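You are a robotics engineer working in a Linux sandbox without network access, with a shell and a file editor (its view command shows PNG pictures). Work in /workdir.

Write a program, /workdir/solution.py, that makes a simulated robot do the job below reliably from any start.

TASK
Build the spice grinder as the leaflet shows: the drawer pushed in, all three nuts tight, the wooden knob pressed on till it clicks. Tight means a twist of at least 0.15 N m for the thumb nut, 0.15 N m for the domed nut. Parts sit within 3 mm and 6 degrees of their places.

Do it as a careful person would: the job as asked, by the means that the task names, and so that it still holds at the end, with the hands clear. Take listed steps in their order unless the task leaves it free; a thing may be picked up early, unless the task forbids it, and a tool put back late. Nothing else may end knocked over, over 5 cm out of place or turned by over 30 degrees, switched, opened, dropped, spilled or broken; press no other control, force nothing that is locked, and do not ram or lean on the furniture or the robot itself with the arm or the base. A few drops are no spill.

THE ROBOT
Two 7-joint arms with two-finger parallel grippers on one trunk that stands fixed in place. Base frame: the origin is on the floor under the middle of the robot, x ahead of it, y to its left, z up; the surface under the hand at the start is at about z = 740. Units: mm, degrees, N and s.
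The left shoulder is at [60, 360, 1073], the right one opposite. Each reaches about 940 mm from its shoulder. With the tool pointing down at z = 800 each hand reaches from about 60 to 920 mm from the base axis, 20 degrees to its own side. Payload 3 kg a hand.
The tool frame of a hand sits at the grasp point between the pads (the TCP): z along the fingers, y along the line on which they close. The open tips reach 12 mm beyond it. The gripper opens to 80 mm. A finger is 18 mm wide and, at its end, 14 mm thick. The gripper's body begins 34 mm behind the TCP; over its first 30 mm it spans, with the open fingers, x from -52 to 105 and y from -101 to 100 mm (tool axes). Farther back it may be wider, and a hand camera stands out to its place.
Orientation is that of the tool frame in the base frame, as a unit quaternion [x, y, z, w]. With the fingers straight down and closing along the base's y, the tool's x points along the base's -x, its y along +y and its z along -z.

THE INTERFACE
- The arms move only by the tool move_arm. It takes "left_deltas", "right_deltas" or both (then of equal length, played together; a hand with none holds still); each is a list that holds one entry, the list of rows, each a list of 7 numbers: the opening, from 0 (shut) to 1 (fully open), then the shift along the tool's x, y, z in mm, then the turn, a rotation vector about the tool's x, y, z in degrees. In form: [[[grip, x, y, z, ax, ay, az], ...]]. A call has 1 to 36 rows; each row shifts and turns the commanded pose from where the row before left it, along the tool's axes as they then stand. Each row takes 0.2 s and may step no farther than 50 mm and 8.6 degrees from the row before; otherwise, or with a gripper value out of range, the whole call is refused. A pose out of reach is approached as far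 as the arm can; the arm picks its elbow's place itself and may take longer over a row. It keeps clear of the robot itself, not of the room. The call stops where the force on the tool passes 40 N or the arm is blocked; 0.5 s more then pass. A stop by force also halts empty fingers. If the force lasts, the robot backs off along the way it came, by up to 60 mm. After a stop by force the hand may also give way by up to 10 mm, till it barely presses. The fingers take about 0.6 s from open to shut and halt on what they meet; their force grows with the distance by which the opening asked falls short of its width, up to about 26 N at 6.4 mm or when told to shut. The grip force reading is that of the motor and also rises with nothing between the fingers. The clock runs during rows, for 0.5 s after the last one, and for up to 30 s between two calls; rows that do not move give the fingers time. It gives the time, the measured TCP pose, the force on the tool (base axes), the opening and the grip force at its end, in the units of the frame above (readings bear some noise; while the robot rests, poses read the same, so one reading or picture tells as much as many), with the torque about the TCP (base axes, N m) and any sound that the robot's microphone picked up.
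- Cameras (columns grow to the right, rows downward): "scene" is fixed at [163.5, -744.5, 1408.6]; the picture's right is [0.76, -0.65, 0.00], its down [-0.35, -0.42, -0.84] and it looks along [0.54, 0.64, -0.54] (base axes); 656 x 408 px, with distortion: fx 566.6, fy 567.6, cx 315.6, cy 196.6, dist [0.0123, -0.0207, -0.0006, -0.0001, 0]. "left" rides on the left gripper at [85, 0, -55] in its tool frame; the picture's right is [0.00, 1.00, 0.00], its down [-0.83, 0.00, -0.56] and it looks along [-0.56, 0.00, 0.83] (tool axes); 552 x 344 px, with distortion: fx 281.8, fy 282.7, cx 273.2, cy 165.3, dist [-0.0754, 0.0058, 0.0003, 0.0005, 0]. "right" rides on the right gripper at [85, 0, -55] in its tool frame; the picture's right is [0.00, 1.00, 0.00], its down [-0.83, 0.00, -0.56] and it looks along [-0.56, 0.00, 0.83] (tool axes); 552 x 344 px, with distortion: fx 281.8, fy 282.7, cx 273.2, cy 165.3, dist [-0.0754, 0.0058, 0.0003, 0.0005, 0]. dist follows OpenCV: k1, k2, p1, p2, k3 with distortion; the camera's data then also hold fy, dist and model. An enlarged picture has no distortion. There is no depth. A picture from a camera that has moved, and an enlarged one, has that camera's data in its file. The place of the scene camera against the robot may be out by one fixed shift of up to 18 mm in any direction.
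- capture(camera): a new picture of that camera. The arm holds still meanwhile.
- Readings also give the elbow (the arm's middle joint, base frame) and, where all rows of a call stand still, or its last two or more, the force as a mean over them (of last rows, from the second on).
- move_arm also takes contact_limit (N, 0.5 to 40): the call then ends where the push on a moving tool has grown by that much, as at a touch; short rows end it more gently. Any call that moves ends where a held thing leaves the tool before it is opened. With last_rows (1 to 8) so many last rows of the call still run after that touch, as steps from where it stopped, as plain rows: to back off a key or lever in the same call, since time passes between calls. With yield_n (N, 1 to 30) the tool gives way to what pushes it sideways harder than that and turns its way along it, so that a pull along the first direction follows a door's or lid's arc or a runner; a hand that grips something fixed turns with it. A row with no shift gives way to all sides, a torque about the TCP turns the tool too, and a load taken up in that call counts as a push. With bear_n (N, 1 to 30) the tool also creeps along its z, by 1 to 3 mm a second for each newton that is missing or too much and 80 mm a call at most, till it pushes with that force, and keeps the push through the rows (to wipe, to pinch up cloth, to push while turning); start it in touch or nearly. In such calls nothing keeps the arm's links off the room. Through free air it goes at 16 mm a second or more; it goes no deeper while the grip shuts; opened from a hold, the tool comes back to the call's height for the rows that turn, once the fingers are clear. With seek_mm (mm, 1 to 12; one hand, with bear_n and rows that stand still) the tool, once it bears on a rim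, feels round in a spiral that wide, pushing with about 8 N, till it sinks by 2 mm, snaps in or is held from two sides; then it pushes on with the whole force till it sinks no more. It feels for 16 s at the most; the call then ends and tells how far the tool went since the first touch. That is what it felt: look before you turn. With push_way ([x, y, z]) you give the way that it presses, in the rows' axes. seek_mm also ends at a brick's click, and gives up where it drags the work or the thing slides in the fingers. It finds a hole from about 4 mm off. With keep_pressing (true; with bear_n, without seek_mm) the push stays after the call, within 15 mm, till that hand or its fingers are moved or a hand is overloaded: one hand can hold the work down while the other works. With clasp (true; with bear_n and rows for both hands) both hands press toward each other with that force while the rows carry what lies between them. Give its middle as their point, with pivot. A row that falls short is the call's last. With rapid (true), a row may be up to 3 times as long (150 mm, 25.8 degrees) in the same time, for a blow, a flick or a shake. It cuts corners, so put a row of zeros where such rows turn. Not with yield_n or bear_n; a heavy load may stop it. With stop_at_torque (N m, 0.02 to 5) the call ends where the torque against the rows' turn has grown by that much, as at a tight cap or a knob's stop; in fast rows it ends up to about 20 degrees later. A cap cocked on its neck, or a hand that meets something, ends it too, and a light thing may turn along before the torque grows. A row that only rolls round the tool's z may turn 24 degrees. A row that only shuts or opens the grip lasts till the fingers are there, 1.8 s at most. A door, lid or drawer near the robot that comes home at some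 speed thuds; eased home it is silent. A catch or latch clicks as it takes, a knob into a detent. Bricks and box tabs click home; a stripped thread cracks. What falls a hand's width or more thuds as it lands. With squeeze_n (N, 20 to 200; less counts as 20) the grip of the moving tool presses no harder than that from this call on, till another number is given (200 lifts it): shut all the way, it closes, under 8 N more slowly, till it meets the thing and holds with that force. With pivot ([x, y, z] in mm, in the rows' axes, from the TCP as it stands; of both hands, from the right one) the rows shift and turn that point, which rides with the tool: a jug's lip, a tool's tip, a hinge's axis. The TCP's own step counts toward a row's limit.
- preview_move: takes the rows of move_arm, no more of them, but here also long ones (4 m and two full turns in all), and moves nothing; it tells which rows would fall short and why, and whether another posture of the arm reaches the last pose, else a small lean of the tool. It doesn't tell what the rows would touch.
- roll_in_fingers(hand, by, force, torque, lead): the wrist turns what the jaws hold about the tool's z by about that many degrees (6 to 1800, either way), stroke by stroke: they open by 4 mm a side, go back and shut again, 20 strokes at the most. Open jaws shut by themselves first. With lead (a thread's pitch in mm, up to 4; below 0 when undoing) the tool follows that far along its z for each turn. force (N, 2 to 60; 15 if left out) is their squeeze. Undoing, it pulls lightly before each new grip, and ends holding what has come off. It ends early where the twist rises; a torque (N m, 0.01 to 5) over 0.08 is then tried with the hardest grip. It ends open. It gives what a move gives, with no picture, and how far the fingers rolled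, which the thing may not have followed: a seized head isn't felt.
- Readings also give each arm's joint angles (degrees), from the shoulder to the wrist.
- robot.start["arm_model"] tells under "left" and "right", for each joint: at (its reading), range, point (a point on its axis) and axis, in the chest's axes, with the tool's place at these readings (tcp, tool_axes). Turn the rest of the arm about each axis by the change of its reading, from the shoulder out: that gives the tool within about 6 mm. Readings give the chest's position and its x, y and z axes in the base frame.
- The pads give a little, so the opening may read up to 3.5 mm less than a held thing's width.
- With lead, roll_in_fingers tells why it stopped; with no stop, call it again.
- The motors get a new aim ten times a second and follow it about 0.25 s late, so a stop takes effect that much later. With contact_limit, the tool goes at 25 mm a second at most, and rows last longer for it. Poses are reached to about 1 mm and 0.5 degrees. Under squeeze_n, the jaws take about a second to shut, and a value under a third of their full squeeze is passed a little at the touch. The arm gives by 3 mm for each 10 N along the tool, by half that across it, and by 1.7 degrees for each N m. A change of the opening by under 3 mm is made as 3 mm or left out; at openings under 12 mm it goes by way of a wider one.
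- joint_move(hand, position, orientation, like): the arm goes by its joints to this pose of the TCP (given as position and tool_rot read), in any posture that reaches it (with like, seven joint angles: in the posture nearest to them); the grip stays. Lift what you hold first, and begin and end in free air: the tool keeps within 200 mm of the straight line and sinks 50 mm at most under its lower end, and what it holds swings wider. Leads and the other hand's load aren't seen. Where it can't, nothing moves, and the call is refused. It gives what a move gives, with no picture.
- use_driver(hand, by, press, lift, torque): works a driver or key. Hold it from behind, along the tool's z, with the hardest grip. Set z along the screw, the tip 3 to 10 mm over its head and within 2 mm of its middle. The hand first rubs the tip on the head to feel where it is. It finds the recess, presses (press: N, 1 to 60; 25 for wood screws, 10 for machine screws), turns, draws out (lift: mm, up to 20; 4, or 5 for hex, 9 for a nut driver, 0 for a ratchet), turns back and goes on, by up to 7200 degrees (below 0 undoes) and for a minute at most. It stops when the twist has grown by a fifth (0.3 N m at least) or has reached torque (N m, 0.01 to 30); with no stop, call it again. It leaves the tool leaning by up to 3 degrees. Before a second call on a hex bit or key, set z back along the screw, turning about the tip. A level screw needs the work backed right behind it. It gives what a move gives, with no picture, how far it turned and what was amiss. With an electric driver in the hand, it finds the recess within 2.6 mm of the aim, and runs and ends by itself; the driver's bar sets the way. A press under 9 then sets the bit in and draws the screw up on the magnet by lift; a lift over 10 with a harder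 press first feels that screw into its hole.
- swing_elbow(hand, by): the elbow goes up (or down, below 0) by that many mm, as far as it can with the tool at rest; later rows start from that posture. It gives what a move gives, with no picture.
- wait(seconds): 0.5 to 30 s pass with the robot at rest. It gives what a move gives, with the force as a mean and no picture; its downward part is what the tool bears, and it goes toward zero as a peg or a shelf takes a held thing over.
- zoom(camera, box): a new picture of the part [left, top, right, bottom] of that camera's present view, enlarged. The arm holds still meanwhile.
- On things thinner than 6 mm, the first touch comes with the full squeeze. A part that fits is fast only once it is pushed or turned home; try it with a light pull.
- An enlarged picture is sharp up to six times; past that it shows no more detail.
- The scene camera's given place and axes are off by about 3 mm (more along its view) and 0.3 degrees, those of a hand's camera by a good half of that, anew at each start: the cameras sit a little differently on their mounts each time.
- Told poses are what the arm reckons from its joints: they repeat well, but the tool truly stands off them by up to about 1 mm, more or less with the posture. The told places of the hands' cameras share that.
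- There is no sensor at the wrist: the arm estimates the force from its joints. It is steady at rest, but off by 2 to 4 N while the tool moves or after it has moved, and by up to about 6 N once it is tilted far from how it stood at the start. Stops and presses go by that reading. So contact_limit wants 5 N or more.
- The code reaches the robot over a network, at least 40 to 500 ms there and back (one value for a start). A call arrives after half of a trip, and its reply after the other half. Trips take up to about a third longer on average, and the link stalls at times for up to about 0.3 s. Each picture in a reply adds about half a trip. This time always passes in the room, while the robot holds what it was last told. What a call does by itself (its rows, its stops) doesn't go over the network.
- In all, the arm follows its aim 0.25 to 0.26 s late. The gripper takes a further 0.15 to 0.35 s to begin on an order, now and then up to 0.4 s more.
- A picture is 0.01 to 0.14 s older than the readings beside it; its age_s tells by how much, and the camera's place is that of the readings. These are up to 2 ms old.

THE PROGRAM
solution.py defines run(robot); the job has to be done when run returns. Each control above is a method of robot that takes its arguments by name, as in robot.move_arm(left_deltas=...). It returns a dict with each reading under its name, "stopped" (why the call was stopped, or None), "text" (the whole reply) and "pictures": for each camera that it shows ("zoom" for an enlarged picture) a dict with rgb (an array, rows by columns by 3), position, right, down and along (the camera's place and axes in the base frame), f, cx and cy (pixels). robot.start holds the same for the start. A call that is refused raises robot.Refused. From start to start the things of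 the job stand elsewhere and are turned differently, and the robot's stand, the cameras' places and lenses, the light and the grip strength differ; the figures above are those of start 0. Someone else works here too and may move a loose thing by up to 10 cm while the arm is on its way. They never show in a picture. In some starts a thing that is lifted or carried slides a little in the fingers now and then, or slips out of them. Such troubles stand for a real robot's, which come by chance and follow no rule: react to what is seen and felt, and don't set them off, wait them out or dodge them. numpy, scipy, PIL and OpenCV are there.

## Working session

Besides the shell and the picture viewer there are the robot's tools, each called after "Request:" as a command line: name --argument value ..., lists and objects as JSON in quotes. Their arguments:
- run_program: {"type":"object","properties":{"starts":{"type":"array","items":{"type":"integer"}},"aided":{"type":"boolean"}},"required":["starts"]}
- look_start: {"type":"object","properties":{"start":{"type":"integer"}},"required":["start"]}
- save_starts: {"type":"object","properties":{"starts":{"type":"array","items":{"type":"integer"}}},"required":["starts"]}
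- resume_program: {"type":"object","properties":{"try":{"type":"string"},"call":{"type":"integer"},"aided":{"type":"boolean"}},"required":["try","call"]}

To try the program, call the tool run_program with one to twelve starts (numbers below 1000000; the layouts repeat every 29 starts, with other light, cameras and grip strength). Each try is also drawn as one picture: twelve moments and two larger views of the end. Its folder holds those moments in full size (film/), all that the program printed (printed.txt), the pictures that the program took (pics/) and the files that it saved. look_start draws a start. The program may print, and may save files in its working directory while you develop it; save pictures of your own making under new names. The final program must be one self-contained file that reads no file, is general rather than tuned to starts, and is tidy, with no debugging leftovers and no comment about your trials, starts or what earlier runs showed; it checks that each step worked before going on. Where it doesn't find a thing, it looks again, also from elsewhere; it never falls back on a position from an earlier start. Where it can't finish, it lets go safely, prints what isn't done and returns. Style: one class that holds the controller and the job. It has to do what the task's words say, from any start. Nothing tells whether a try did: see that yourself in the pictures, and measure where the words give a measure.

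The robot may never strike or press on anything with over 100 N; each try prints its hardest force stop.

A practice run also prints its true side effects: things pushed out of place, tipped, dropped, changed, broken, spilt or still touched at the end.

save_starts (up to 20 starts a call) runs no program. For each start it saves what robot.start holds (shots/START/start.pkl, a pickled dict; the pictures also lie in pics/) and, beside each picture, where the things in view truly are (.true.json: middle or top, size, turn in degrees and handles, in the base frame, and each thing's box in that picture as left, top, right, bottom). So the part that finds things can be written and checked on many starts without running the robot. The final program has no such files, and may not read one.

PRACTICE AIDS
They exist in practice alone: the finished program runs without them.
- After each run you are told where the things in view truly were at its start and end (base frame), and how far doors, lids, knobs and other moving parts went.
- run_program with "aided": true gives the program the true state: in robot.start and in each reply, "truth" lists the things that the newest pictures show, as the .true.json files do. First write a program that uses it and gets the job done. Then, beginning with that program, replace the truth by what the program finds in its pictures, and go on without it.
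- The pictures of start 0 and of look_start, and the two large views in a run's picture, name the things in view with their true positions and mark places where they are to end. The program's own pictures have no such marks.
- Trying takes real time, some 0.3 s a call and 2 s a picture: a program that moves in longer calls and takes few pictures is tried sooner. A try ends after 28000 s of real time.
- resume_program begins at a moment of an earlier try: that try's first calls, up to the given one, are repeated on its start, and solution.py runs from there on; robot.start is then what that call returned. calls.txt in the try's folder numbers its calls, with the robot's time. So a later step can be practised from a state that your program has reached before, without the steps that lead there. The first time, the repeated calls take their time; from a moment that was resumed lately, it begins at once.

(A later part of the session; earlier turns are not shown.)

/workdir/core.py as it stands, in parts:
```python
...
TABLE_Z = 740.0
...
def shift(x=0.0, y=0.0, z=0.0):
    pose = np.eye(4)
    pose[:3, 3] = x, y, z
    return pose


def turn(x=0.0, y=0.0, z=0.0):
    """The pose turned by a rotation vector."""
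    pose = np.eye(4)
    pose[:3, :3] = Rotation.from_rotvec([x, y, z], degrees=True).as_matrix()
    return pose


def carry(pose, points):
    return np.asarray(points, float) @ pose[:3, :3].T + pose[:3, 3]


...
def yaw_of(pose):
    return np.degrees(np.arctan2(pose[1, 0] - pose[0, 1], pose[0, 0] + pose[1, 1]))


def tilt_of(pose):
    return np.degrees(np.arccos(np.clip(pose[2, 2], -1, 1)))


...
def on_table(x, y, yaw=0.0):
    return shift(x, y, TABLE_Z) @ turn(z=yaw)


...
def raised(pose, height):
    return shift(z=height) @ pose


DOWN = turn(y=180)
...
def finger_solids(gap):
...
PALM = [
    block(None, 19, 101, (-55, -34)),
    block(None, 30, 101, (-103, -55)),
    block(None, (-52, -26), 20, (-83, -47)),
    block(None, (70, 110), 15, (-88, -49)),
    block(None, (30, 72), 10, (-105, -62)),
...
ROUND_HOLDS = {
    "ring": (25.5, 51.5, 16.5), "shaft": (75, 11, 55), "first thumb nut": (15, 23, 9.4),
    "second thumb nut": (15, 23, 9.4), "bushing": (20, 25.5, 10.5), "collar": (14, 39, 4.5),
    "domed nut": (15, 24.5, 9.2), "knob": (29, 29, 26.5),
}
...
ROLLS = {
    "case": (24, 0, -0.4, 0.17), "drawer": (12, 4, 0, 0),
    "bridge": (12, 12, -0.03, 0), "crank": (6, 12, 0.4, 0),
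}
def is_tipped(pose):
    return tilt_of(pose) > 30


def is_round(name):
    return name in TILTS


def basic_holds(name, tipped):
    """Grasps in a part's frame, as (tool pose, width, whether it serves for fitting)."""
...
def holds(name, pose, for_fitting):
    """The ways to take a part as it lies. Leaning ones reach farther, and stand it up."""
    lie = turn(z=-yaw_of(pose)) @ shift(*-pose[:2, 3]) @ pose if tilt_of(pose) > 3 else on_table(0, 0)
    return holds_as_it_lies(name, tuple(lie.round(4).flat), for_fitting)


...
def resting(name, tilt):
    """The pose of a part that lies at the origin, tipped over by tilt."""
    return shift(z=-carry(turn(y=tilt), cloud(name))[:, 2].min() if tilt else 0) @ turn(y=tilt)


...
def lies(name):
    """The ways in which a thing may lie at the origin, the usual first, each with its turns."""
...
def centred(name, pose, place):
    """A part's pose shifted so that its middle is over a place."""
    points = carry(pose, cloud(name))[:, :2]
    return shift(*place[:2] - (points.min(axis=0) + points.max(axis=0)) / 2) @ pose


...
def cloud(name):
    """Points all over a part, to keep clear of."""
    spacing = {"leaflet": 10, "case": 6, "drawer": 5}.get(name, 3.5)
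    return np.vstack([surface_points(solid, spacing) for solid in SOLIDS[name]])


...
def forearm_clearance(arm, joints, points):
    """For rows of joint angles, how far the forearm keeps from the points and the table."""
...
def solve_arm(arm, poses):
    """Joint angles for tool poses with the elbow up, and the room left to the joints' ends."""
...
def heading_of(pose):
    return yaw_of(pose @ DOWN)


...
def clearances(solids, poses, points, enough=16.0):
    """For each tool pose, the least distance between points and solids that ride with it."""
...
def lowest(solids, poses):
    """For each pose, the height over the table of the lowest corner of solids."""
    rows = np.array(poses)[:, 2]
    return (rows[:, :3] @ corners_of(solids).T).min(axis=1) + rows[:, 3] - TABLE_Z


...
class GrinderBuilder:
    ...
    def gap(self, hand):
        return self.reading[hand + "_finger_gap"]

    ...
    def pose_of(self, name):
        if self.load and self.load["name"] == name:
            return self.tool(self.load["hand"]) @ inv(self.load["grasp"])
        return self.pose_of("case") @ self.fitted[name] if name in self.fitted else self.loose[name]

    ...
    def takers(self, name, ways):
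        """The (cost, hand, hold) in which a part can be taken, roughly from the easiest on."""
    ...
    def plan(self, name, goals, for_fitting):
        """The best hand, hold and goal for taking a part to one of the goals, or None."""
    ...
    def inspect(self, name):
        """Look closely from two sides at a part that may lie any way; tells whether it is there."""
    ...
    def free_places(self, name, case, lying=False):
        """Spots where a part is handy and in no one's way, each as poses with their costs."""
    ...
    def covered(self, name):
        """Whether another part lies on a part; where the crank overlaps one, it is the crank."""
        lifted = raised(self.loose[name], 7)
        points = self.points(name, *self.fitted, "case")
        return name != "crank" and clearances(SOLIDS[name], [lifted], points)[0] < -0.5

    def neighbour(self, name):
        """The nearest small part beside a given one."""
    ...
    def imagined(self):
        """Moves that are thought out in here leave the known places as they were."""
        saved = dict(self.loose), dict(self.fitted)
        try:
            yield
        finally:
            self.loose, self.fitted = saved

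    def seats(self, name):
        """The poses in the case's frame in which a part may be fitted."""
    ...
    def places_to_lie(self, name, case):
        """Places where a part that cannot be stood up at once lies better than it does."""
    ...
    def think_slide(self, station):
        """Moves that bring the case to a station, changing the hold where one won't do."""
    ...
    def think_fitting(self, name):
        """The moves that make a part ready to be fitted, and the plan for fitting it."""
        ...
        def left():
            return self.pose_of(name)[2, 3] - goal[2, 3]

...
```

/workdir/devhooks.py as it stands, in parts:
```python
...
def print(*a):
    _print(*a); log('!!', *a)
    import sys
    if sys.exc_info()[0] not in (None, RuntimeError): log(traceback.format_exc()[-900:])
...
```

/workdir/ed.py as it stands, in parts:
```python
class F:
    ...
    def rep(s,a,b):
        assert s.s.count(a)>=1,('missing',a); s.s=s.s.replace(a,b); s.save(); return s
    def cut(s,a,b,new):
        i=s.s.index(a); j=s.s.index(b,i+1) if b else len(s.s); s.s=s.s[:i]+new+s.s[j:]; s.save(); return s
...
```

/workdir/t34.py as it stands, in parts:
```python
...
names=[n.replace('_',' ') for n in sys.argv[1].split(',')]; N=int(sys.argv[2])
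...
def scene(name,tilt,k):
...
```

```bash
cd /workdir && sed -n 381,760p src/70_job.py
```

```text
        if pose is not None:
            self.fitted["crank"] = inv(self.loose["case"]) @ pose
            if "knob" in self.fitted:
                self.fitted["knob"] = self.seats("knob")[0]
        return pose is not None

    def sighted(self, hand, name):
        """Measure the case and a part on it; tells whether the part was seen."""
        view, close = self.check_case(hand), self.look_at(hand, name)
        if name == "crank":
            return self.find_crank([view, close])
        pose = self.measure(name, [close], (0.6, 0.6, 3, 1, 1, 2), 7)
        if pose is not None:
            self.fitted[name] = inv(self.loose["case"]) @ pose
        return pose is not None

    def seated(self, name, seat, tolerance=2.5):
        error = inv(seat) @ self.fitted[name]
        play = 2 * (name in GUIDES)
        return max(abs(error[2, 3]), norm(error[:2, 3]) - play, tilt_of(error) / 2) < tolerance

    def leave(self, name, seat, tolerance=2.5):
        """Let go of the part in hand, and see that it stays in its seat."""
        hand = self.load["hand"]
        self.let_go()
        self.fitted[name] = seat
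        del self.loose[name]
        if not (self.sighted(hand, name) and self.seated(name, seat, tolerance)):
            self.loose[name] = self.loose["case"] @ self.fitted.pop(name)
            raise RuntimeError(f"the {name} is not seated")
        if name not in ("bridge", "crank"):
            self.fitted[name] = seat

    def fit_part(self, name, above=0.0):
        """Put a part on; one that is to be screwed or pressed home stays some way above its seat."""
        seat = self.take(name)
        self.lower(name, seat, above + 3.5)
        if name == "knob":
            seat = self.seats(name)[0]
        self.leave(name, raised(seat, above), 2.5 + above / 2)

    def fit_drawer(self):
        (hand, way, _), seat = self.make_ready("drawer"), SEATS["drawer"][0]
        self.make_way(hand, *HANDS)
        self.travel(hand, self.loose["case"] @ seat @ shift(0, 20, 150) @ way["grasp"])
        self.check_case(hand)
        self.pick("drawer", hand, way)
        self.travel(hand, self.loose["case"] @ seat @ shift(0, -122, 10) @ self.load["grasp"], floor=0)
        for side, rise in itertools.product((1, -1), (1.2, 2.4, 0.2)):
            self.check_hold()
            goal = self.loose["case"] @ raised(seat, rise)
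            self.insert_drawer(goal, side)
            if (inv(goal) @ self.pose_of("drawer"))[1, 3] > -47:
                self.let_go()
                self.fitted["drawer"] = inv(self.loose["case"]) @ self.loose.pop("drawer")
                return
            self.move(hand, goal @ shift(y=-114) @ self.load["grasp"], step=5)
        raise RuntimeError("the drawer does not go in")

    def insert_drawer(self, goal, side):
        """Put one back corner into the opening, lean it on the wall, and swing the other one in."""
        hand, grasp, corner = self.load["hand"], self.load["grasp"], shift(41.5 * side, 62)
        stops = [goal @ shift(x * side, y, z) @ corner @ turn(z=yaw * side) @ inv(corner) @ grasp
                 for x, y, z, yaw in DRAWER_ENTRY]
        self.settle(hand, stops[0])
        path = [pose for a, b in zip(stops, stops[1:]) for pose in between(a, b, 2)]
        if self.follow(hand, path, contact_limit=12):
            self.move(hand, goal @ shift(y=-39) @ grasp, step=4, contact_limit=12, yield_n=3)

    def reach_for(self, name, poses, opening, hands=HANDS, twist=0, back=45):
        """Bring the handiest hand before one of some poses given in a fitted part's frame."""
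        frame, points, options = levelled(self.pose_of(name)), self.points(name), []
        for hand in hands:
            costs = self.strain(hand, [frame @ pose for pose in poses], opening, points, twist)
            way = norm(self.tool(hand)[:3, 3] - frame[:3, 3]) / 100
            options.append((costs.min() + way, hand, np.argmin(costs)))
        cost, hand, best = min(options)
        if cost == np.inf:
            raise RuntimeError(f"the {name} is out of reach")
        self.make_way(hand, *hands)
        self.opening[hand] = 80.0 if opening == 0 else opening
        self.approach = hand, frame @ poses[best]
        self.travel(hand, frame @ poses[best] @ shift(z=-back), floor=0)
        self.sighted(hand, name)
        pose = levelled(self.pose_of(name)) @ poses[best]
        if norm((pose - frame @ poses[best])[:3, 3]) > 20:
            raise RuntimeError(f"the {name} is not where it was")
        self.opening[hand] = opening
        return hand, pose

    def close_in(self, hand, pose):
        """Go the last stretch to a pose along the tool, feeling for anything in the way."""
        self.settle(hand, pose @ shift(z=-38))
        if not self.move(hand, pose, step=5, contact_limit=10):
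            self.withdraw(hand, 45)
            raise RuntimeError(f"the {hand} hand met something")
        self.settle(hand, pose)

    def push_drawer(self):
        seat, touch = SEATS["drawer"][0], shift(0, -72, 30) @ turn(z=90) @ DOWN
        hand, before = self.reach_for("drawer", [shift(y=-18) @ touch], 0, back=140)
        home = self.loose["case"] @ seat @ touch
        self.move(hand, raised(before, 38))
        self.close_in(hand, before)
        self.move(hand, home @ shift(x=-6), step=3, contact_limit=8)
        self.fitted["drawer"] = seat @ shift(y=min(0, -(inv(home) @ self.tool(hand))[0, 3]))
        self.move(hand, self.tool(hand) @ shift(x=12), step=6)
        self.opening[hand] = 80.0
        self.travel(hand, home @ shift(-40, 0, -140), floor=0)
        if not (self.sighted(hand, "drawer") and self.seated("drawer", seat)):
            raise RuntimeError("the drawer is not home")

    def touch(self, name, point):
        """Set shut fingers on a point of a fitted part; returns the hand."""
        poses = [shift(*point) @ turn(z=a) @ DOWN @ shift(z=-15) for a in range(0, 360, 15)]
        hand, over = self.reach_for(name, poses, 0)
        self.stay(hand)
        self.move(hand, over @ shift(z=-3), step=10)
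        self.settle(hand, over)
        self.move(hand, over @ shift(z=15), step=2, contact_limit=6)
        return hand

    def stand_off(self, hand, name):
        """Lift shut fingers off a part; tells whether it is seen then."""
        self.withdraw(hand, 50)
        self.set_opening(hand, 80)
        return self.sighted(hand, name)

    def press_bridge(self):
        """The bridge may wedge on its posts: bear on its ends in turn, the higher one first."""
        seat, bridge = SEATS["bridge"][0], self.fitted["bridge"]
        for side in np.array([1, -1] * 3) * (1 if bridge[2, 0] > 0 else -1):
            if carry(self.fitted["bridge"], [(-60, 0, 0), (60, 0, 0)])[:, 2].max() < seat[2, 3] + 2:
                break
            hand = self.touch("bridge", (38 * side, 0, 8))
            self.bear_down(hand, [self.tool(hand)] * 6, 12)
            self.stand_off(hand, "bridge")
        if abs(self.fitted["bridge"][2, 3] - seat[2, 3]) > 2.5:
            raise RuntimeError("the bridge does not come down")
        self.fitted["bridge"] = seat

    def reach_round(self, name, hands=HANDS, twist=0):
        """Put an open hand round a round part that is on the grinder; returns the hand."""
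        height, width, _ = ROUND_HOLDS[name]
        poses = [shift(z=height + 2) @ turn(z=a) @ DOWN for a in range(0, 360, 15)]
        hand, grasp = self.reach_for(name, poses, width + 12, hands, twist)
        self.close_in(hand, grasp)
        return hand

    def unwind(self, hand, room):
        """Roll the tool until the arm's last joint has some room to both of its ends."""
        low, high = self.arms[hand]["range"][6]
        for _ in range(3):
            wrist = self.reading[hand + "_joint angles"][6]
            angle = np.clip(wrist, low + room, high - room) - wrist
            if abs(angle) > 10:
                self.move(hand, self.tool(hand) @ turn(z=angle * wrist_sense(self.arms[hand])))

    def roll(self, hand, degrees):
        """Spin a nut down lightly, until the twist rises or it has gone so far."""
        reply = dict(stopped=None)
        while degrees > 60 and not reply["stopped"]:
            reply = self.call("roll_in_fingers", hand=hand, by=min(degrees, 1800), force=15,
                              torque=0.2, lead=1.0)
            degrees -= max(reply["fingers rolled"], 300)
        self.opening[hand] = self.gap(hand)
        self.unwind(hand, 85)

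    def wring(self, hand):
        """Turn a nut with the hardest grip. It is tight once its corners push the jaws apart."""
        middle, opening = self.tool(hand), self.opening[hand]
        for _ in range(4):
            self.move(hand, middle @ turn(z=-45))
            self.set_opening(hand, 0)
            gaps = []
            for angle in range(-37, 46, 9):
                self.move(hand, middle @ turn(z=angle))
                gaps.append(self.gap(hand))
            self.set_opening(hand, opening)
            if np.max(gaps - np.minimum.accumulate(gaps)) > 0.55:
                break
        self.move(hand, middle)
        return np.max(gaps - np.minimum.accumulate(gaps)) > 0.55

    def tighten(self, name, hands=HANDS, turns=None):
        """Turn a nut tight, or just run it down by some turns."""
        hand, tight = self.reach_round(name, hands, twist=50), False
        for _ in range(1 if turns else 4):
            self.roll(hand, 360 * (turns or 9))
            tight = not turns and self.wring(hand)
            if tight:
                break
        self.withdraw(hand, 45)
        self.fitted[name] = shift(z=SEATS[name][0][2, 3] - self.fitted[name][2, 3]) @ self.fitted[name]
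        seen = self.sighted(hand, name)
        if not turns and not (tight and seen and self.seated(name, SEATS[name][0])):
            raise RuntimeError(f"the {name} is not tight")

    def crank_seats(self):
        """Seats in which one hand can hold the crank still while the other turns its nut."""
        case, points, options = self.loose["case"], self.points("crank"), []
        nut = [case @ shift(z=180) @ turn(z=a) @ DOWN for a in range(0, 360, 60)]
        for holder, turner, side in (("left", "right", 1), ("right", "left", -1)):
            yaws = np.arange(100, 171, 10)
            seats = [SEATS["crank"][0] @ turn(z=side * yaw - yaw_of(case)) for yaw in yaws]
            costs = self.strain(holder, [case @ seat @ CRANK_FORK for seat in seats], 30, points)
            costs += self.strain(turner, nut, 36, points).min() + np.abs(yaws - 130) / 10
            options += [(cost, seat) for cost, seat in zip(costs, seats) if cost < np.inf]
        return [seat for _, seat in sorted(options, key=lambda option: option[0])[:4]]

    def fit_crank(self):
        """Put the crank on the shaft, and twist it until it sinks over the square."""
        seat = self.take("crank")
        hand = self.load["hand"]
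        goal = self.lower("crank", seat, 11.5)
        for angles in (range(0, 50, 2), range(48, -50, -2), range(-48, 1, 2)):
            start = self.tool(hand) @ turn(z=-angles[0])
            self.bear_down(hand, [start @ turn(z=angle) for angle in angles], 5)
        if self.pose_of("crank")[2, 3] > goal[2, 3] + 3.5:
            raise RuntimeError("the crank does not sink over the square")
        self.leave("crank", seat, 8)

    def tighten_domed_nut(self):
        """One hand keeps the crank from turning while the other turns the nut."""
        holder = HANDS[int(self.pose_of("crank")[1, 0] < 0)]
        turner, = set(HANDS) - {holder}
        self.stand_by(*HANDS)
        fork = shift(z=SEATS["crank"][0][2, 3] - self.fitted["crank"][2, 3]) @ CRANK_FORK
        self.close_in(*self.reach_for("crank", [fork], 40, [holder]))
        self.set_opening(holder, 20)
        self.tighten("domed nut", [turner])
        self.fitted["crank"] = SEATS["crank"][0] @ turn(z=yaw_of(self.fitted["crank"]))
        self.stand_by(turner)
        self.set_opening(holder, 40)
        self.withdraw(holder, 60)
        self.stand_by(holder)

    def swing_crank(self, tolerance):
        """By its nut, turn the shaft until the crank points as the leaflet shows.

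        The jaws line the nut up with its flats, so later grips keep to those of the first.
        """
        for _ in range(7):
            poses = [shift(z=26) @ turn(z=self.flats + a) @ DOWN for a in range(0, 360, 30)]
            hand, grasp = self.reach_for("crank", poses, 37, twist=min(70, abs(yaw_of(self.fitted["crank"]))))
            angle = np.clip(-yaw_of(self.fitted["crank"]), -70, 70)
            if abs(angle) < tolerance:
                return
            self.close_in(hand, grasp)
            self.set_opening(hand, 0)
            self.move(hand, self.tool(hand) @ turn(z=-angle))
            self.set_opening(hand, 37)
            self.withdraw(hand, 45)
            self.fitted["crank"] = turn(z=angle) @ self.fitted["crank"]
            if not self.sighted(hand, "crank"):
                raise RuntimeError("the crank is not seen")
            self.flats = heading_of(inv(self.pose_of("crank")) @ self.tool(hand))
        if abs(yaw_of(self.fitted["crank"])) > tolerance + 1:
            raise RuntimeError("the crank does not point the right way")

    def fit_knob(self):
        """Set the knob on its pin, and bear on it with shut fingers until it clicks."""
        if "knob" not in self.fitted:
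            self.clicked = False
            self.fit_part("knob", 3)
        hand = self.touch("knob", (0, 0, 37))
        for force in (14, 22, 30):
            if not self.clicked:
                self.bear_down(hand, [self.tool(hand)] * 8, force)
        if not self.clicked:
            self.move(hand, self.tool(hand) @ shift(z=18), step=0.6)
        self.stand_off(hand, "crank")
        seen = self.sighted(hand, "knob")
        if not (seen or self.clicked):
            self.loose["knob"] = self.loose["case"] @ self.fitted.pop("knob")
        if not (seen and self.clicked and self.seated("knob", self.seats("knob")[0], 4)):
            raise RuntimeError("the knob has not clicked on")

    def steps(self):
        step = functools.partial
        first, second = "first thumb nut", "second thumb nut"
        return [
            ("find", self.survey),
            ("case", self.station_case),
            ("drawer", self.fit_drawer),
            ("push", self.push_drawer),
            *[(name, step(self.fit_part, name)) for name in ("ring", "shaft", "hopper")],
            ("bridge", step(self.fit_part, "bridge", 3)),
            ("seat bridge", self.press_bridge),
            (first, step(self.fit_part, first, 6)),
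            ("run down", step(self.tighten, first, turns=5.4)),
            (second, step(self.fit_part, second, 6)),
            ("tighten second", step(self.tighten, second)),
            ("tighten first", step(self.tighten, first)),
            *[(name, step(self.fit_part, name)) for name in ("bushing", "collar")],
            ("crank", self.fit_crank),
            ("domed nut", step(self.fit_part, "domed nut", 6)),
            ("tighten domed", self.tighten_domed_nut),
            ("swing", step(self.swing_crank, 5)),
            ("knob", self.fit_knob),
            ("swing back", step(self.swing_crank, 1)),
        ]

    def clear_hands(self):
        """After trouble: draw both hands back, with what they hold."""
        for hand in sorted(HANDS, key=lambda h: -self.tool(h)[2, 3]):
            if self.carried(hand):
                self.move(hand, raised(self.tool(hand), 10), step=5)
                continue
            if self.tool(hand)[2, 3] < HIGH - 20:
                self.set_opening(hand, min(80, max(self.gap(hand), self.opening[hand]) + 9))
                self.withdraw(hand, 45)
            self.unwind(hand, 25)
            self.opening[hand] = 80.0
            try:
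                self.route(hand, STANDBY[hand], HIGH)
                stranded = self.contorted(hand)
            except RuntimeError:
                stranded = True
            if stranded:
                self.escape(hand)

    def free_hands(self):
        """Draw the hands back, and put down what is still in one of them."""
        self.clear_hands()
        if self.load:
            hand, name, grasp = (self.load[key] for key in ("hand", "name", "grasp"))
            places = self.places_aside(name, self.loose["case"])
            if is_round(name) and is_tipped(self.pose_of(name)):
                places += self.places_to_lie(name, self.loose["case"])
            if not places:
                raise RuntimeError(f"there is no room for the {name}")
            costs = self.strain(hand, [raised(place, 4) @ grasp for place, _ in places],
                                self.gap(hand) + 9, self.points(name)) + [cost for _, cost in places]
            self.stand_by(*set(HANDS) - {hand})
            self.put_down(places[np.argmin(costs)][0])

    def recover(self):
        self.free_hands()
        self.survey()

    def attempt(self, label, step):
        for tries in range(8):
            try:
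                if tries:
                    self.recover()
                step()
                return True
            except Exception as trouble:
                print(f"{label}: {trouble}")
                self.mishaps += [self.approach] if self.approach else []
                self.approach = None
        return False

    def build(self):
        steps = self.steps()
        while steps and self.attempt(*steps[0]):
            del steps[0]
        for finish in (self.free_hands, *(functools.partial(self.stand_by, hand) for hand in HANDS)):
                finish()
        print("Not done: " + ", ".join(label for label, _ in steps) if steps else "The grinder is built.")


def run(robot):
    GrinderBuilder(robot).build()
```

```bash
cd /workdir && cat t34.py ed.py dv.py e1.py && cat devhooks.py && cat dry.py | head -80
```

```text
# feasibility of picking up dropped parts: t34.py names N seed
from dv import *
import re,collections
names=[n.replace('_',' ') for n in sys.argv[1].split(',')]; N=int(sys.argv[2])
runs=[f'041_start{s}' for s in (0,1,2,7,17,18,19,4)]+[f'039_start{s}' for s in (13,14,15,11)]
def scene(name,tilt,k):
    rng=np.random.default_rng(k+1000*tilt); r=runs[k%len(runs)]
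    n=int(re.search(f'== {name} \\(call (\\d+)',open(f'runs/{r}/log.txt').read())[1]); b=offline(r,n,int(r.split('start')[1])); b.mishaps=[]
    p0=b.loose[name][:2,3]; pts=cKDTree(b.points(name))
    while True:
        p=p0+(b.loose['case'][:2,3]-p0)*rng.uniform(0,.8)*(rng.random()<.5)+rng.normal(size=2)*45
        P=centred(name,on_table(0,0,rng.uniform(0,360))@resting(name,tilt),p)
        if pts.query(carry(P,cloud(name)))[0].min()>2 and norm(p-b.loose['case'][:2,3])>70: break
    b.loose[name]=P; return b,r,p
if __name__=='__main__':
  for name in names:
    for tilt in TILTS[name]:
        out=[]; t=time.time(); cnt=[]
        for k in range(N):
            b,r,p=scene(name,tilt,k)
            near=cKDTree(b.points(name)).query(carry(b.loose[name],cloud(name)))[0].min()
            try: m,_=b.think_fitting(name); cnt.append(len(m))
            except RuntimeError as e: out.append(f"{k}:R{min(norm(p-(60,360)),norm(p-(60,-360))):.0f}n{near:.0f}")
        print(name,tilt,f'fail {len(out)}/{N} moves {np.mean(cnt or [0]):.1f} {(time.time()-t)/N:.1f}s',*out[:8],flush=True)
class F:
    def __init__(s,name): import glob; s.p=glob.glob(f'/workdir/src/{name}*')[0] if name[0].isdigit() else name; s.s=open(s.p).read()
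    def rep(s,a,b):
        assert s.s.count(a)>=1,('missing',a); s.s=s.s.replace(a,b); s.save(); return s
    def cut(s,a,b,new):
        i=s.s.index(a); j=s.s.index(b,i+1) if b else len(s.s); s.s=s.s[:i]+new+s.s[j:]; s.save(); return s
    def save(s): open(s.p,'w').write(s.s)
import json,glob,os,sys,time,pickle
sys.path.insert(0,'/workdir')
import build
_t=build.text()
if open('/workdir/core.py').read()!=_t: open('/workdir/core.py','w').write(_t)
from core import *
from PIL import Image
np.set_printoptions(precision=2,suppress=True,linewidth=160)
def loadview(path,gap=80):
    d=json.load(open(path[:-4]+'.json'))
    cam=np.eye(4); M=np.array([d['right'],d['down'],d['along']]).T; u,_,vt=np.linalg.svd(M); cam[:3,:3]=u@vt; cam[:3,3]=d['position']
    v=dict(rgb=np.array(Image.open(path).convert('RGB')),camera=cam,fx=d['f'],fy=d.get('fy',d['f']),cx=d['cx'],cy=d['cy'],dist=d.get('dist',[0]*5),path=path)
    v['tool']=cam@inv(MOUNT); v['hands']=placed(finger_solids(gap),v['tool'])
    return v
MOUNT=np.eye(4); MOUNT[:3,:3]=np.array([[0,1,0],[-0.827,0,-0.5623],[-0.5623,0,0.827]]).T; MOUNT[:3,3]=85,0,-55
NAMES={'spice grinder case':'case','grinder drawer':'drawer','grinding ring':'ring','cone shaft':'shaft','copper hopper':'hopper','iron bridge':'bridge','white bushing':'bushing','notched collar':'collar','red crank':'crank','domed nut':'domed nut','wooden knob':'knob','grinder parts rest':'rest','leaflet':'leaflet'}
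def truepose(t):
    tl=t['tilt']; c=t['centre']
    if t['name']=='red crank' and tl: R=turn(z=t['yaw'])@turn(y=tl)
    elif t['name']=='wooden knob' and tl>45: R=turn(z=t['yaw']-180)@turn(y=tl)
    else: R=turn(z=t['yaw'])
    P=shift(*c)@R@shift(z=-t['size'][2]/2)
    if tl==0 and t['foot_top_z'][0] in (740,750): P[2,3]=t['foot_top_z'][0]
    return P@shift(-44) if t['name']=='red crank' else P
def truth(start):
    f=glob.glob(f'/workdir/runs/01[23]_start{start}/truth.json')[0]; T=json.load(open(f)); out={}
    for n,l in T.items():
        if n=='thumb nut':
            for k,t in zip(('first','second'),l): out[k+' thumb nut']=truepose(t)
        else: out[NAMES[n]]=truepose(l[0])
    return out
def survey(start):
    d=glob.glob(f'/workdir/runs/01[23]_start{start}')[0]
    return [loadview(f) for f in sorted(glob.glob(d+'/pics/*.png')) if '/000_' not in f]
def draw(view,solids,others=(),scale=2,img=None,col=(255,0,255)):
    if img is None: img=cv2.resize(view['rgb'],None,fx=scale,fy=scale,interpolation=cv2.INTER_CUBIC)
    p,t,w=visible_edges(solids,view,list(others))
    for (u,v),k in zip(project(view,p)[0],w):
        cv2.circle(img,(int(round(((u+.5)*scale-.5)*4)),int(round(((v+.5)*scale-.5)*4))),4,col if k==1 else (0,255,255),-1,shift=2)
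    return img
def sheet(imgs,out='/workdir/m1.png',cols=3):
    h=max(i.shape[0] for i in imgs); w=max(i.shape[1] for i in imgs); rows=(len(imgs)+cols-1)//cols
    M=np.zeros((h*rows,w*cols,3),np.uint8)
    for k,i in enumerate(imgs): M[k//cols*h:k//cols*h+i.shape[0],k%cols*w:k%cols*w+i.shape[1]]=i
    Image.fromarray(M).save(out)
def show(P): return f"{P[:3,3].round(2)} yaw {yaw_of(P):.2f} tilt {tilt_of(P):.2f}"
def calibrated(start):
    V=survey(start)
    for h in (0,1):
        P,q=fit_pose(OPEN_PADS,np.eye(4),[dict(v,camera=MOUNT,hands=[]) for v in V[h::2]],[],(3,3,3,.01,.01,.01),9)
        for v in V[h::2]: v['camera']=v['tool']@inv(P)@MOUNT; v['hand']=HANDS[h]
    return V
def ready(start):
    V=calibrated(start)
    for h in (0,1):
        t=table_colour(V[h::2])
        for v in V[h::2]: v['table']=t
    return V
def offline(run,n,start=1):
    st=pickle.load(open(f'/workdir/shots/{start}/start.pkl','rb'))
    class R: pass
    r=R(); r.start=st
    b=GrinderBuilder(r); b.__dict__.update(pickle.load(open(glob.glob(f'/workdir/runs/{run}*/state{n:04}.pkl')[0],'rb'))); return b
def run(robot):
    b=resumed(robot,'039_start16',29); b.flats=0; b.mishaps=[]
    def tr():
        T=b.call('capture',camera='scene')['truth']; t=[t for t in T if t['name']=='spice grinder case'][0]; return t['centre'][:2],t['yaw']
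    (hand, way, _), seat = b.make_ready("drawer"), SEATS["drawer"][0]
    b.make_way(hand, *HANDS)
    b.travel(hand, b.loose["case"] @ seat @ shift(0, 20, 150) @ way["grasp"]); b.check_case(hand)
    b.pick("drawer", hand, way)
    b.travel(hand, b.loose["case"] @ seat @ shift(0, -122, 10) @ b.load["grasp"], floor=0)
    for side,ex,ez,yaw in ((1,0,0,0),(-1,0,0,0),(1,1.5,0,0),(1,-1.5,0,0),(1,0,-1,0),(1,0,1.5,0),(1,0,0,1),(1,0,0,-1),(-1,1.5,0,0),(-1,-1.5,0,0)):
        b.check_load()
        goal=b.loose['case']@raised(seat,1.2)@shift(ex,0,ez)@shift(y=-38)@turn(z=yaw)@shift(y=38)
        b.insert_drawer(goal,side)
        log('RESULT',side,ex,ez,yaw,show(inv(b.loose['case']@seat)@b.pose_of('drawer')),tr())
        b.move(hand, goal @ shift(y=-114) @ b.load["grasp"], step=5)
import pickle, time, os, traceback, glob
np.set_printoptions(precision=2, suppress=True, linewidth=200)
LOG = open('log.txt', 'w', buffering=1)
VIEWS = []
def log(*a): LOG.write(" ".join(map(str, a)) + "\n")
_print = print
def print(*a):
    _print(*a); log('!!', *a)
    import sys
    if sys.exc_info()[0] not in (None, RuntimeError): log(traceback.format_exc()[-900:])
def show(P): return 'None' if P is None else f"{P[:3,3].round(2)} y{yaw_of(P):.2f} t{tilt_of(P):.2f}"
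_fit = fit_pose; LAST = {}
def fit_pose(*a, **k):
    P, q = _fit(*a, **k); (q > LAST.get('q', -1)) and LAST.update(q=q, P=P); return P, q
_share = colour_share
def colour_share(*a):
    c = _share(*a); LAST['c'] = c; return c
TRUE = {'spice grinder case':'case','grinder drawer':'drawer','grinding ring':'ring','cone shaft':'shaft','copper hopper':'hopper','iron bridge':'bridge','white bushing':'bushing','notched collar':'collar','red crank':'crank','domed nut':'domed nut','wooden knob':'knob','thumb nut':'thumb nut'}
class Dev(GrinderBuilder):
    n = 0; truth = {}; nv = 0; t0 = time.time()
    def call(self, control, **kw):
        r = super().call(control, **kw); self.n += 1
        seen = {}
        if self.trace is not None:
            h = 'left' if 'left_deltas' in kw else 'right'; self.trace.append(f"{r[h+'_finger_gap']}/{r[h+'_wrist_torque'][2]}")
        for t in r.get('truth') or []: seen.setdefault(TRUE.get(t['name']), []).append(t)
        self.truth.update(seen)
        extra = ' | '.join(l[:200] for l in r['text'].split('\n') if not l.startswith(('left_','right_','chest','clock','left joints','right joints','stops so','stopped')))
        if control not in ('capture', 'zoom'):
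            hs = [kw['hand']] if 'hand' in kw else [h for h in HANDS if h + '_deltas' in kw]; h = (hs + ["left"])[0]
            opts = {k: v for k, v in kw.items() if not k.endswith('deltas') and k not in ('hand', 'push_way')}
            if r['stopped'] or extra or opts or VERBOSE:
                log(f"   #{self.n} {r['clock']:.0f}s {h[0]} {opts} p{r[h+'_position']} F{r[h+'_wrist_force']} gap {r[h+'_finger_gap']} {(r['stopped'] or '')[:90]} {extra}")
        return r
    def look(self, hand, around=None):
        v = super().look(hand, around); self.nv += 1; v['n'] = self.n
        pickle.dump(dict({k: x for k, x in v.items() if k != 'rgb'}, png=cv2.imencode('.png', v['rgb'][..., ::-1])[1], poses={n: self.pose_of(n) for n in self.names()}, truth=dict(self.truth), load=self.load, fitted=dict(self.fitted)), open(f'v{self.n:04}.pkl', 'wb'))
        return v
    def measure(self, name, views, *a, **k):
        LAST.clear(); P0 = self.pose_of(name); P = super().measure(name, views, *a, **k)
        if views:
            Q = LAST['P']; T = self.truth.get('thumb nut' if 'thumb' in name else name); s = ''
            if T:
                size = max(x['high'][2] for x in SOLIDS[name][:2] if x['frame'][2,2] > .9) if name not in ('case', 'crank') else 147 if name == 'case' else 25
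                c = carry(Q, (44 * (name == 'crank'), 0, size / 2)); t = min(T, key=lambda t: norm(c - t['centre']))
                s = f"true-err {c - t['centre']} yaw {t['yaw']} tilt {t['tilt']}"
            d = inv(views[0]['tool'])[:3, :3]
            log(f"  see #{views[-1]['n']} {name}: {'OK' if P is not None else 'FAIL'} q{LAST['q']:.2f} c{LAST['c']:.2f} {show(Q)} moved(tool) {d @ (Q - P0)[:3, 3]} {d @ rotation_of(Q @ inv(P0))} {s}")
        return P
    def settle(self, hand, pose):
        n = self.n; super().settle(hand, pose); e = inv(pose) @ self.tool(hand)
        if self.n - n > 4 or VERBOSE: log(f"  settle {self.n - n} calls err {e[:3,3]} {rotation_of(e)}")
    def pick(self, name, hand, way):
        P = self.loose[name] @ way['taken']; h, lean = heading_and_lean(P)
        log(f" pick {name} {hand} at {P[:3,3].round(0)} heading {h:.0f} lean {lean.round(0)}"); super().pick(name, hand, way); log(f"  gap {self.gap(hand)}")
    def put_down(self, goal): log(f" put down {show(goal)}"); super().put_down(goal)
    def slide_case(self, goal): log(f" slide {show(goal)}"); super().slide_case(goal)
    def survey(self):
        v = super().survey(); log(' survey', {n[:6]: (*P[:2, 3].round().tolist(), round(yaw_of(P))) for n, P in self.loose.items()}); return v
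    def sighted(self, hand, name):
        ok = super().sighted(hand, name); log(f"  sighted {name} {ok} {show(self.fitted[name])}"); return ok
    def wring(self, hand):
        self.trace = []; ok = super().wring(hand); log('  wring', ok, *self.trace); self.trace = None; return ok
    trace = None
    def recover(self):
        self.mark('RECOVER'); super().recover(); self.mark('RECOVERED')
    def attempt(self, label, step):
        self.mark(label); return super().attempt(label, step)
    STATE = ('opening', 'camera_fix', 'table_colour', 'loose', 'fitted', 'load', 'arms', 'n', 'lens', 'reading', 'clicked', 'flats', 'mishaps')
    def mark(self, label):
        log(f"== {label} (call {self.n}, {self.reading['clock']:.0f} s, real {time.time() - self.t0:.0f})")
        pickle.dump({k: getattr(self, k, None) for k in self.STATE} | dict(reading={k: v for k, v in self.reading.items() if k not in ('pictures', 'truth')}), open(f'state{self.n:04}.pkl', 'wb'))
    def devrun(self, first=None, last=None, retry=True):
        go = first is None
        for label, step in self.steps():
            go = go or label == first
            if go:
                try:
                    if retry:
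                        if not self.attempt(label, step): return self.audit()
                    else: self.mark(label); step()
                except Exception: log(traceback.format_exc()[-900:]); print('FAILED', label); return
                if label == last: break
        if last is None: self.clear_hands(); self.stand_by(*HANDS)
        self.mark('end'); self.audit()
    def audit(self):
        T = self.call('capture', camera='scene').get('truth') or []
        C = [t for t in T if t['name'] == 'spice grinder case']
        if not C: return
        case = on_table(*C[0]['centre'][:2], C[0]['yaw']); out = []
        for t in T:
            n = TRUE.get(t['name'])
            if n and n != 'case':
                c = carry(inv(case), t['centre']); k = n if n != 'thumb nut' else 'first thumb nut' if c[0] > 0 else 'second thumb nut'
                e = c - carry(SEATS[k][0], (44 * (n == 'crank'), 0, t['size'][2] / 2))
                out.append(f"{n[:5]} {e.round(1).tolist()} t{t['tilt']}" + (f" y{wrap(t['yaw'] - C[0]['yaw']):.0f}" if n in ('crank', 'drawer') else ''))
        log('AUDIT', '; '.join(out))
VERBOSE = False
def resumed(robot, tr, n):
    b = Dev(robot); b.__dict__.update(pickle.load(open(f'/workdir/runs/{tr}/state{n:04}.pkl', 'rb')), reading=dict(b.reading)); return b
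def run(robot):
    Dev(robot).devrun()
# dry run of the planning on true layouts, with a perfect kinematic robot
from dv import *
import traceback
class R:
    class Refused(Exception): pass
class Dry(GrinderBuilder):
    def __init__(s,start,T):
        r=R(); r.start=pickle.load(open(f'/workdir/shots/{start%20}/start.pkl','rb')); super().__init__(r); s.T=T; s.notes=[]; s.want=None; s.calls=0
        s.reading['text']='click'
    clicked=property(lambda s:True,lambda s,v:None)
    def call(s,control,**kw):
        s.calls+=1
        if control=='move_arm':
            for h in HANDS:
                if h+'_deltas' in kw:
                    P=s.tool(h)
                    assert 1<=len(kw[h+'_deltas'][0])<=36
                    for g,*d in kw[h+'_deltas'][0]:
                        assert norm(d[:3])<=50 and (norm(d[3:])<=8.6 or norm(d[3:5])<1e-6 and abs(d[5])<24) and 0<=g<=1,(g,d)
                        P=P@shift(*d[:3])@turn(*d[3:])
                    s.reading[h+'_position']=P[:3,3]; s.reading[h+'_tool_rot']=Rotation.from_matrix(P[:3,:3]).as_quat()
                    s.reading[h+'_finger_gap']=g*80 or (s.want if s.want and h==s.hand else 15)
            return dict(stopped=None,text='click')
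        return {'stopped':None if kw['by']==1800 and 0 else 'twist','fingers rolled':10,'text':''}
    def look(s,*a): return None
    def measure(s,name,*a,**k):
        if name in s.fitted and name=="bridge": return s.loose["case"]@SEATS[name][0]
        if name in s.fitted and name=='drawer' and s.fitted[name][1,3]>-35: return s.loose['case']@SEATS[name][0]
        return s.pose_of(name)
    def check_neighbours(s,*a): pass
    def find_crank(s,*a):
        if 'knob' in s.fitted: s.fitted['knob']=s.seats('knob')[0]
        return True
    def inspect(s,*a): return True
    def contorted(s,*a): return False
    def unwind(s,*a): pass
    def survey(s): s.loose.update({n:P for n,P in s.T.items()})
    def pick(s,name,hand,way):
        s.want,s.hand=way['width'],hand; h,lean=heading_and_lean(s.loose[name]@way['taken'])
        s.notes.append(f"{name.replace('thumb ','')}:{hand[0]}"+(f"{lean[:2].round().astype(int).tolist()}" if norm(lean)>2 and name!='hopper' else '')); super().pick(name,hand,way)
    def put_down(s,goal): s.notes[-1]+=f">{goal[:2,3].round().astype(int).tolist()}"+(f"@{yaw_of(goal):.0f}" if not is_round(s.load['name']) else f"t{tilt_of(goal):.0f}"*bool(is_tipped(goal))); super().put_down(goal)
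    def slide_case(s,goal): s.notes[-1]+=f">{goal[:2,3].round().astype(int).tolist()}@{yaw_of(goal):.0f}"; super().slide_case(goal)
    def wring(s,*a): return True
    def tighten_domed_nut(s): s.want=None; super().tighten_domed_nut()
def dry(st,T):
    b=Dry(st,T); t=time.time(); res='OK'
    for label,step in b.steps():
        try: step()
        except RuntimeError as e: res=f'FAIL {label}: {e}'; break
    print(st,res,f'{time.time()-t:.0f}s',b.calls,' '.join(n for n in b.notes if '>' in n or VERB),flush=True); return b
VERB=False
if __name__=='__main__':
    for st in map(int,sys.argv[1:]): dry(st,truth(st))
```

```bash
cd /workdir && cat > p1.py <<'EOF'
from ed import F
f=F('25')
f.cut('# The tilts at which round parts come','# Parts that line up','''# The tilts at which round parts come to rest on the table, the usual one first, each with
# how much further over a part may be let go and still settle there.
NUT_TILTS = {0: 22, 48: 14, 90: 15, 180: 0}
TILTS = {
    "ring": {0: 30, 63: 39, 90: 0, 180: 0}, "shaft": {0: 8, 84: 0}, "hopper": {0: 30, 68: 32, 180: 0},
    "first thumb nut": NUT_TILTS, "second thumb nut": NUT_TILTS,
    "bushing": {0: 22, 56: 12, 90: 13, 180: 0}, "collar": {0: 40, 90: 0},
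    "domed nut": {0: 20, 42: 16, 90: 10, 168: 0}, "knob": {80: 30, 0: 12, 133: 0, 180: 0},
}
''')
f.rep('''def basic_holds(name, tipped):''','''def basic_holds(name):''')
f.rep('''        height, width, band = ROUND_HOLDS[name]
        return [(shift(z=band if tipped else height) @ turn(z=a) @ DOWN, width, True) for a in around]''','''        height, width, _ = ROUND_HOLDS[name]
        return [(shift(z=height) @ turn(z=a) @ DOWN, width, True) for a in around]''')
f.cut('def holds(name, pose, for_fitting)','def resting(','''def holds(name, pose, purpose):
    """The ways to take a part as it lies, in order to "fit", "move" or merely "fetch" it."""
    tipped, ways = is_tipped(pose), []
    if tipped and is_round(name) and purpose != "fit":
        spin = np.degrees(np.arctan2(-pose[2, 1], -pose[2, 0]))
        across = holds_across(name, round(tilt_of(pose)), round(pose[2, 3], 1), purpose == "move")
        ways += [dict(way, taken=turn(z=spin) @ way["taken"]) for way in across]
    if purpose != "fetch" and not (tipped and (purpose == "fit" or name in ROUND_HOLDS)):
        lie = turn(z=-yaw_of(pose)) @ shift(*-pose[:2, 3]) @ pose if tilt_of(pose) > 3 else on_table(0, 0)
        ways += holds_as_it_lies(name, tuple(lie.round(4).flat), purpose == "fit")
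    return ways


def fits_round(name, grasp, opening):
    """Whether an open hand has room for a part."""
    return min(clearances(PALM, [grasp], cloud(name)) - 3,
               clearances(finger_solids(opening), [grasp], cloud(name))) > 0


@functools.cache
def holds_as_it_lies(name, lie, for_fitting):
    """The basic holds, and ones that lean away from them to reach farther."""
    pose, tips = np.reshape(lie, (4, 4)), finger_solids(0)
    tipped = is_tipped(pose)
    pitches = (0,) if for_fitting else range(-50, 51, 10)
    limit, pivot, lift, widening = (0, 0, 0, 0) if for_fitting or is_round(name) else ROLLS[name]
    found = []
    for (basic, width, fits), pitch, roll in itertools.product(
            basic_holds(name), pitches, range(-limit, limit + 1, 6)):
        grasp, width = basic @ turn(y=pitch), width + widening * abs(roll)
        opening = min(80, width + (9 if name == "case" else 17))
        if for_fitting and not fits or tipped and (pose @ grasp)[2, 2] > -0.6:
            continue
        upright, leaning = lowest(tips, [pose @ basic, pose @ grasp])
        grasp = inv(pose) @ raised(pose @ grasp, max(0, (1.8 if tipped else upright) - leaning))
        taken = raised(grasp, lift * abs(roll)) @ shift(z=pivot) @ turn(x=roll) @ shift(z=-pivot)
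        if fits_round(name, taken, opening):
            found.append(dict(grasp=grasp, taken=taken, width=width, opening=opening,
                              least=max(width - 4, width / 2),
                              cost=abs(pitch) / 5 + abs(roll) + 4 * (not fits)))
    return found


@functools.cache
def holds_across(name, tilt, height, square):
    """Holds on a round part that is tipped about its y.

    Square ones span a diameter, and can stand the part up by leaning the other way. In any
    other the part may shift as the jaws shut, so those serve only to bring it nearer.
    """
    pose, found = shift(z=height) @ turn(y=tilt), []
    band = shift(*carry(pose, (0, 0, ROUND_HOLDS[name][2] if name in ROUND_HOLDS else 1)))
    headings = (0, 180) if square else range(0, 360, 30)
    for heading, lean in itertools.product(headings, range(-50, 51, 10)):
        tool = band @ turn(z=heading) @ DOWN @ turn(y=lean) @ shift(z=-4)
        grasp = inv(pose) @ raised(tool, max(0, 1.8 - lowest(finger_solids(0), [tool])[0]))
        x, y, z = carry(inv(grasp), cloud(name)).T
        span = y[(np.abs(x) < 9) & (z < 12)]
        grasp, width = grasp @ shift(y=(span.min() + span.max()) / 2), round(np.ptp(span)) - 0.5
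        if width < 66 and fits_round(name, grasp, min(80, width + 17)):
            found += [dict(grasp=grasp, taken=turn(z=spin) @ grasp, width=width, opening=min(80, width + 17),
                           least=width - 4 if square else 6, cost=abs(lean) / 5)
                      for spin in (range(0, 360, 30) if tilt > 173 and square else (0,))]
    return found


def better_tilts(name, pose):
    """Tilts at which to let go of a part, so that it settles more nearly upright than it lies."""
    return {rest + share * leeway for rest, leeway in TILTS[name].items() for share in (0, 0.5, 1)
            if rest < tilt_of(pose) - 20}


def settled(name, pose):
    """How a part that is let go in a pose, tipped about its y, comes to lie."""
    if not is_round(name) or tilt_of(pose) < 1:
        return pose
    rest = max(tilt for tilt in TILTS[name] if tilt < tilt_of(pose) + 8)
    lie = pose @ turn(y=rest - tilt_of(pose))
    return raised(lie, TABLE_Z - carry(lie, cloud(name))[:, 2].min() if rest else TABLE_Z - lie[2, 3])


''')
f=F('60')
f.rep('''        for level in sorted({way["cost"] // 4 for way in ways}):
            options = []''','''        step = 2 if is_tipped(pose) else 4
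        for level in sorted({way["cost"] // step for way in ways}):
            options = []''')
f.rep('''(w["opening"], w["cost"] // 4) == (opening, level)]''','''(w["opening"], w["cost"] // step) == (opening, level)]''')
f.rep('yield level * 4,','yield level * step,')
f.rep('def plan(self, name, goals, for_fitting):','def plan(self, name, goals, purpose):')
f.rep('''        known, twist = {}, 50 * (for_fitting and name == "crank")
        changes = [np.eye(4)] + [shift(x=85)] * (for_fitting and name == "drawer")''','''        known, twist = {}, 50 * ((name, purpose) == ("crank", "fit"))
        changes = [np.eye(4)] + [shift(x=85)] * ((name, purpose) == ("drawer", "fit"))''')
f.rep('holds(name, pose, for_fitting))','holds(name, pose, purpose))')
f.rep('heading_of(pose @ way["grasp"])))','heading_of(pose @ way["taken"])))')
f.cut('''        fingers, costs = finger_solids(opening), np.full''','''            bulk = np.min(''','''        poses, fingers, costs = np.array(poses), finger_solids(opening), np.full(len(poses), np.inf)
        good = np.flatnonzero((lowest(fingers, poses) > 0.8) & (lowest(PALM, poses) > 3.5))
        if len(good):
            changes = [np.eye(4), shift(z=-45)] + [turn(z=twist * k / 2) for k in (-2, -1, 1, 2) if twist]
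            joints, room = solve_arm(self.arms[hand], np.vstack([poses[good] @ change for change in changes]))
            room = room.reshape(-1, len(good)).min(axis=0)
            good, joints, room = good[room > 4], joints[:len(good)][room > 4], room[room > 4]
        if len(good):
            poses = poses[good]
''')
f.rep('forearm_clearance(self.arms[hand], joints[good], points)], axis=0)','forearm_clearance(self.arms[hand], joints, points)], axis=0)')
f.rep('np.maximum(0, 25 - room[good]) / 3','np.maximum(0, 25 - room) / 3')
f=F('70')
f.rep('''        if abs(self.gap(hand) - way["width"]) > min(4.0, way["width"] / 2):''','''        if not way["least"] < self.gap(hand) < way["width"] + min(4.0, way["width"] / 2):''')
f.rep('''grasp=way["grasp"], width=way["width"])''','''grasp=way["grasp"], width=self.gap(hand))''')
f.rep('''        if not is_tipped(goal):
            self.loose[name] = on_table(*left[:2, 3], yaw_of(left))
        elif not self.inspect(name):
            raise''','''        if tilt_of(goal) < 1:
            self.loose[name] = on_table(*left[:2, 3], yaw_of(left))
            return
        self.loose[name] = settled(name, goal)
        if not self.inspect(name):
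            raise''')
f.rep('for seat in self.seats(name)], True)','for seat in self.seats(name)], "fit")')
f.cut('    def places_to_lie(','    def think_slide(','''    def places_to_lie(self, name, case, tilts):
        """Places to let a tipped part go at. One that stays tipped is best taken by its top."""
        places = []
        for spot, tilt in itertools.product(self.free_places(name, case, True)[:5], tilts):
            lie = centred(name, resting(name, tilt), np.zeros(2))
            rest = tilt_of(settled(name, lie))
            for place, cost in spot:
                top = carry(place, (120, 0, 0)) - case[:3, 3]
                awkward = 5 + rest / 12 + 3 * place[0, 0] + max(0, 230 - norm(top)) / 8
                places.append((place @ lie, cost + abs(tilt - rest) / 4 + awkward * (rest > 1)))
        return places

    def think_move(self, name, places, case, may_clear=True):
        """Moves that bring a part to one of places(name, case), after what hems it in.

        A tipped part that cannot be stood up there is stood up part way, or else brought nearer.
        """
        moves, pose = [], self.loose[name]
        for _ in range(3 if may_clear else 1):
            choice = self.plan(name, places(name, case), "move")
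            for tilts, purpose in ((better_tilts(name, pose), "move"), ([tilt_of(pose)], "fetch")
                                   ) if is_round(name) and is_tipped(pose) else ():
                choice = choice or self.plan(name, self.places_to_lie(name, case, tilts), purpose)
            if choice:
                self.loose[name] = settled(name, choice[2])
                return moves + [(name, *choice)]
            if may_clear:
                moves += self.think_move(self.neighbour(name), self.places_aside, case, False)
        raise RuntimeError(f"the {name} cannot be taken")

''')
f.rep('holds("case", path[0], False)','holds("case", path[0], "move")')
f.rep('''        moves = []
        for _ in range(4):
            choice = self.plan_fitting''','''        moves = []
        for _ in range(6):
            choice = self.plan_fitting''')
f.rep('''            if is_tipped(goal):
                return
''','''            if tilt_of(goal) > 1:
                return
''')
f.rep('''        for _ in range(6):
            with self.imagined():''','''        for _ in range(9):
            with self.imagined():''')
f.rep('''places += self.places_to_lie(name, self.loose["case"])''','''places += self.places_to_lie(name, self.loose["case"], TILTS[name])''')
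EOF
python p1.py && python -c "import dv" && export OMP_NUM_THREADS=1 && (timeout 550 python t34.py ring,first_thumb_nut,shaft 12 > a.txt 2>&1 & timeout 550 python t34.py knob,hopper,domed_nut 12 > b.txt 2>&1; wait; cat a.txt b.txt)
```

```text
ring 0 fail 1/12 moves 0.3 0.2s 6:R939n142
ring 63 fail 3/12 moves 1.4 1.0s 4:R791n17 6:R789n25 7:R826n27
ring 90 fail 1/12 moves 2.4 1.7s 8:R845n62
ring 180 fail 1/12 moves 3.0 2.3s 10:R895n98
first thumb nut 0 fail 1/12 moves 0.4 0.8s 10:R652n6
first thumb nut 48 fail 0/12 moves 1.2 0.9s
first thumb nut 90 fail 0/12 moves 2.3 2.0s
first thumb nut 180 fail 0/12 moves 3.2 3.5s
shaft 0 fail 0/12 moves 0.2 0.1s
shaft 84 fail 1/12 moves 1.3 0.6s 3:R784n2
knob 80 fail 0/12 moves 1.1 0.5s
knob 0 fail 1/12 moves 0.1 0.3s 0:R619n4
knob 133 fail 0/12 moves 2.2 1.8s
knob 180 fail 0/12 moves 3.0 3.6s
hopper 0 fail 1/12 moves 0.0 0.2s 9:R552n9
hopper 68 fail 0/12 moves 1.0 0.7s
hopper 180 fail 0/12 moves 2.0 2.3s
domed nut 0 fail 0/12 moves 0.3 0.4s
domed nut 42 fail 0/12 moves 1.2 0.8s
domed nut 90 fail 0/12 moves 2.2 1.9s
domed nut 168 fail 0/12 moves 3.3 2.9s
```

```bash
cd /workdir && cat > t35.py <<'EOF'
from t34 import *
for spec in sys.argv[1:]:
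    name,tilt,k=spec.split(','); name=name.replace('_',' '); b,r,p=scene(name,int(tilt),int(k))
    own=cKDTree(carry(b.loose[name],cloud(name)))
    near=sorted((round(own.query(carry(b.pose_of(n),cloud(n)))[0].min()),n) for n in b.names(name))[:3]
    P=b.loose[name]
    print(spec,r,p.round(),'top',P[:2,2].round(2),'case',b.loose['case'][:2,3].round(),near,'cov',b.covered(name))
    for pur in ('fit','move','fetch'):
        W=holds(name,P,pur); print('  ',pur,len(W),[(l,len(o)) for l,o in b.takers(name,W) if o])
    try: print(b.think_fitting(name)[0])
    except RuntimeError as e: print('  ',e)
EOF
OMP_NUM_THREADS=1 python t35.py ring,63,4 ring,63,6 ring,63,7 ring,90,8 ring,180,10 ring,0,6 first_thumb_nut,0,10 shaft,84,3 knob,0,0 hopper,0,9
```

```text
Traceback (most recent call last):
  File "/workdir/t35.py", line 1, in <module>
    from t34 import *
  File "/workdir/t34.py", line 4, in <module>
    names=[n.replace('_',' ') for n in sys.argv[1].split(',')]; N=int(sys.argv[2])
                                                                  ~~~^^^^^^^^^^^^^
ValueError: invalid literal for int() with base 10: 'ring,63,6'
```

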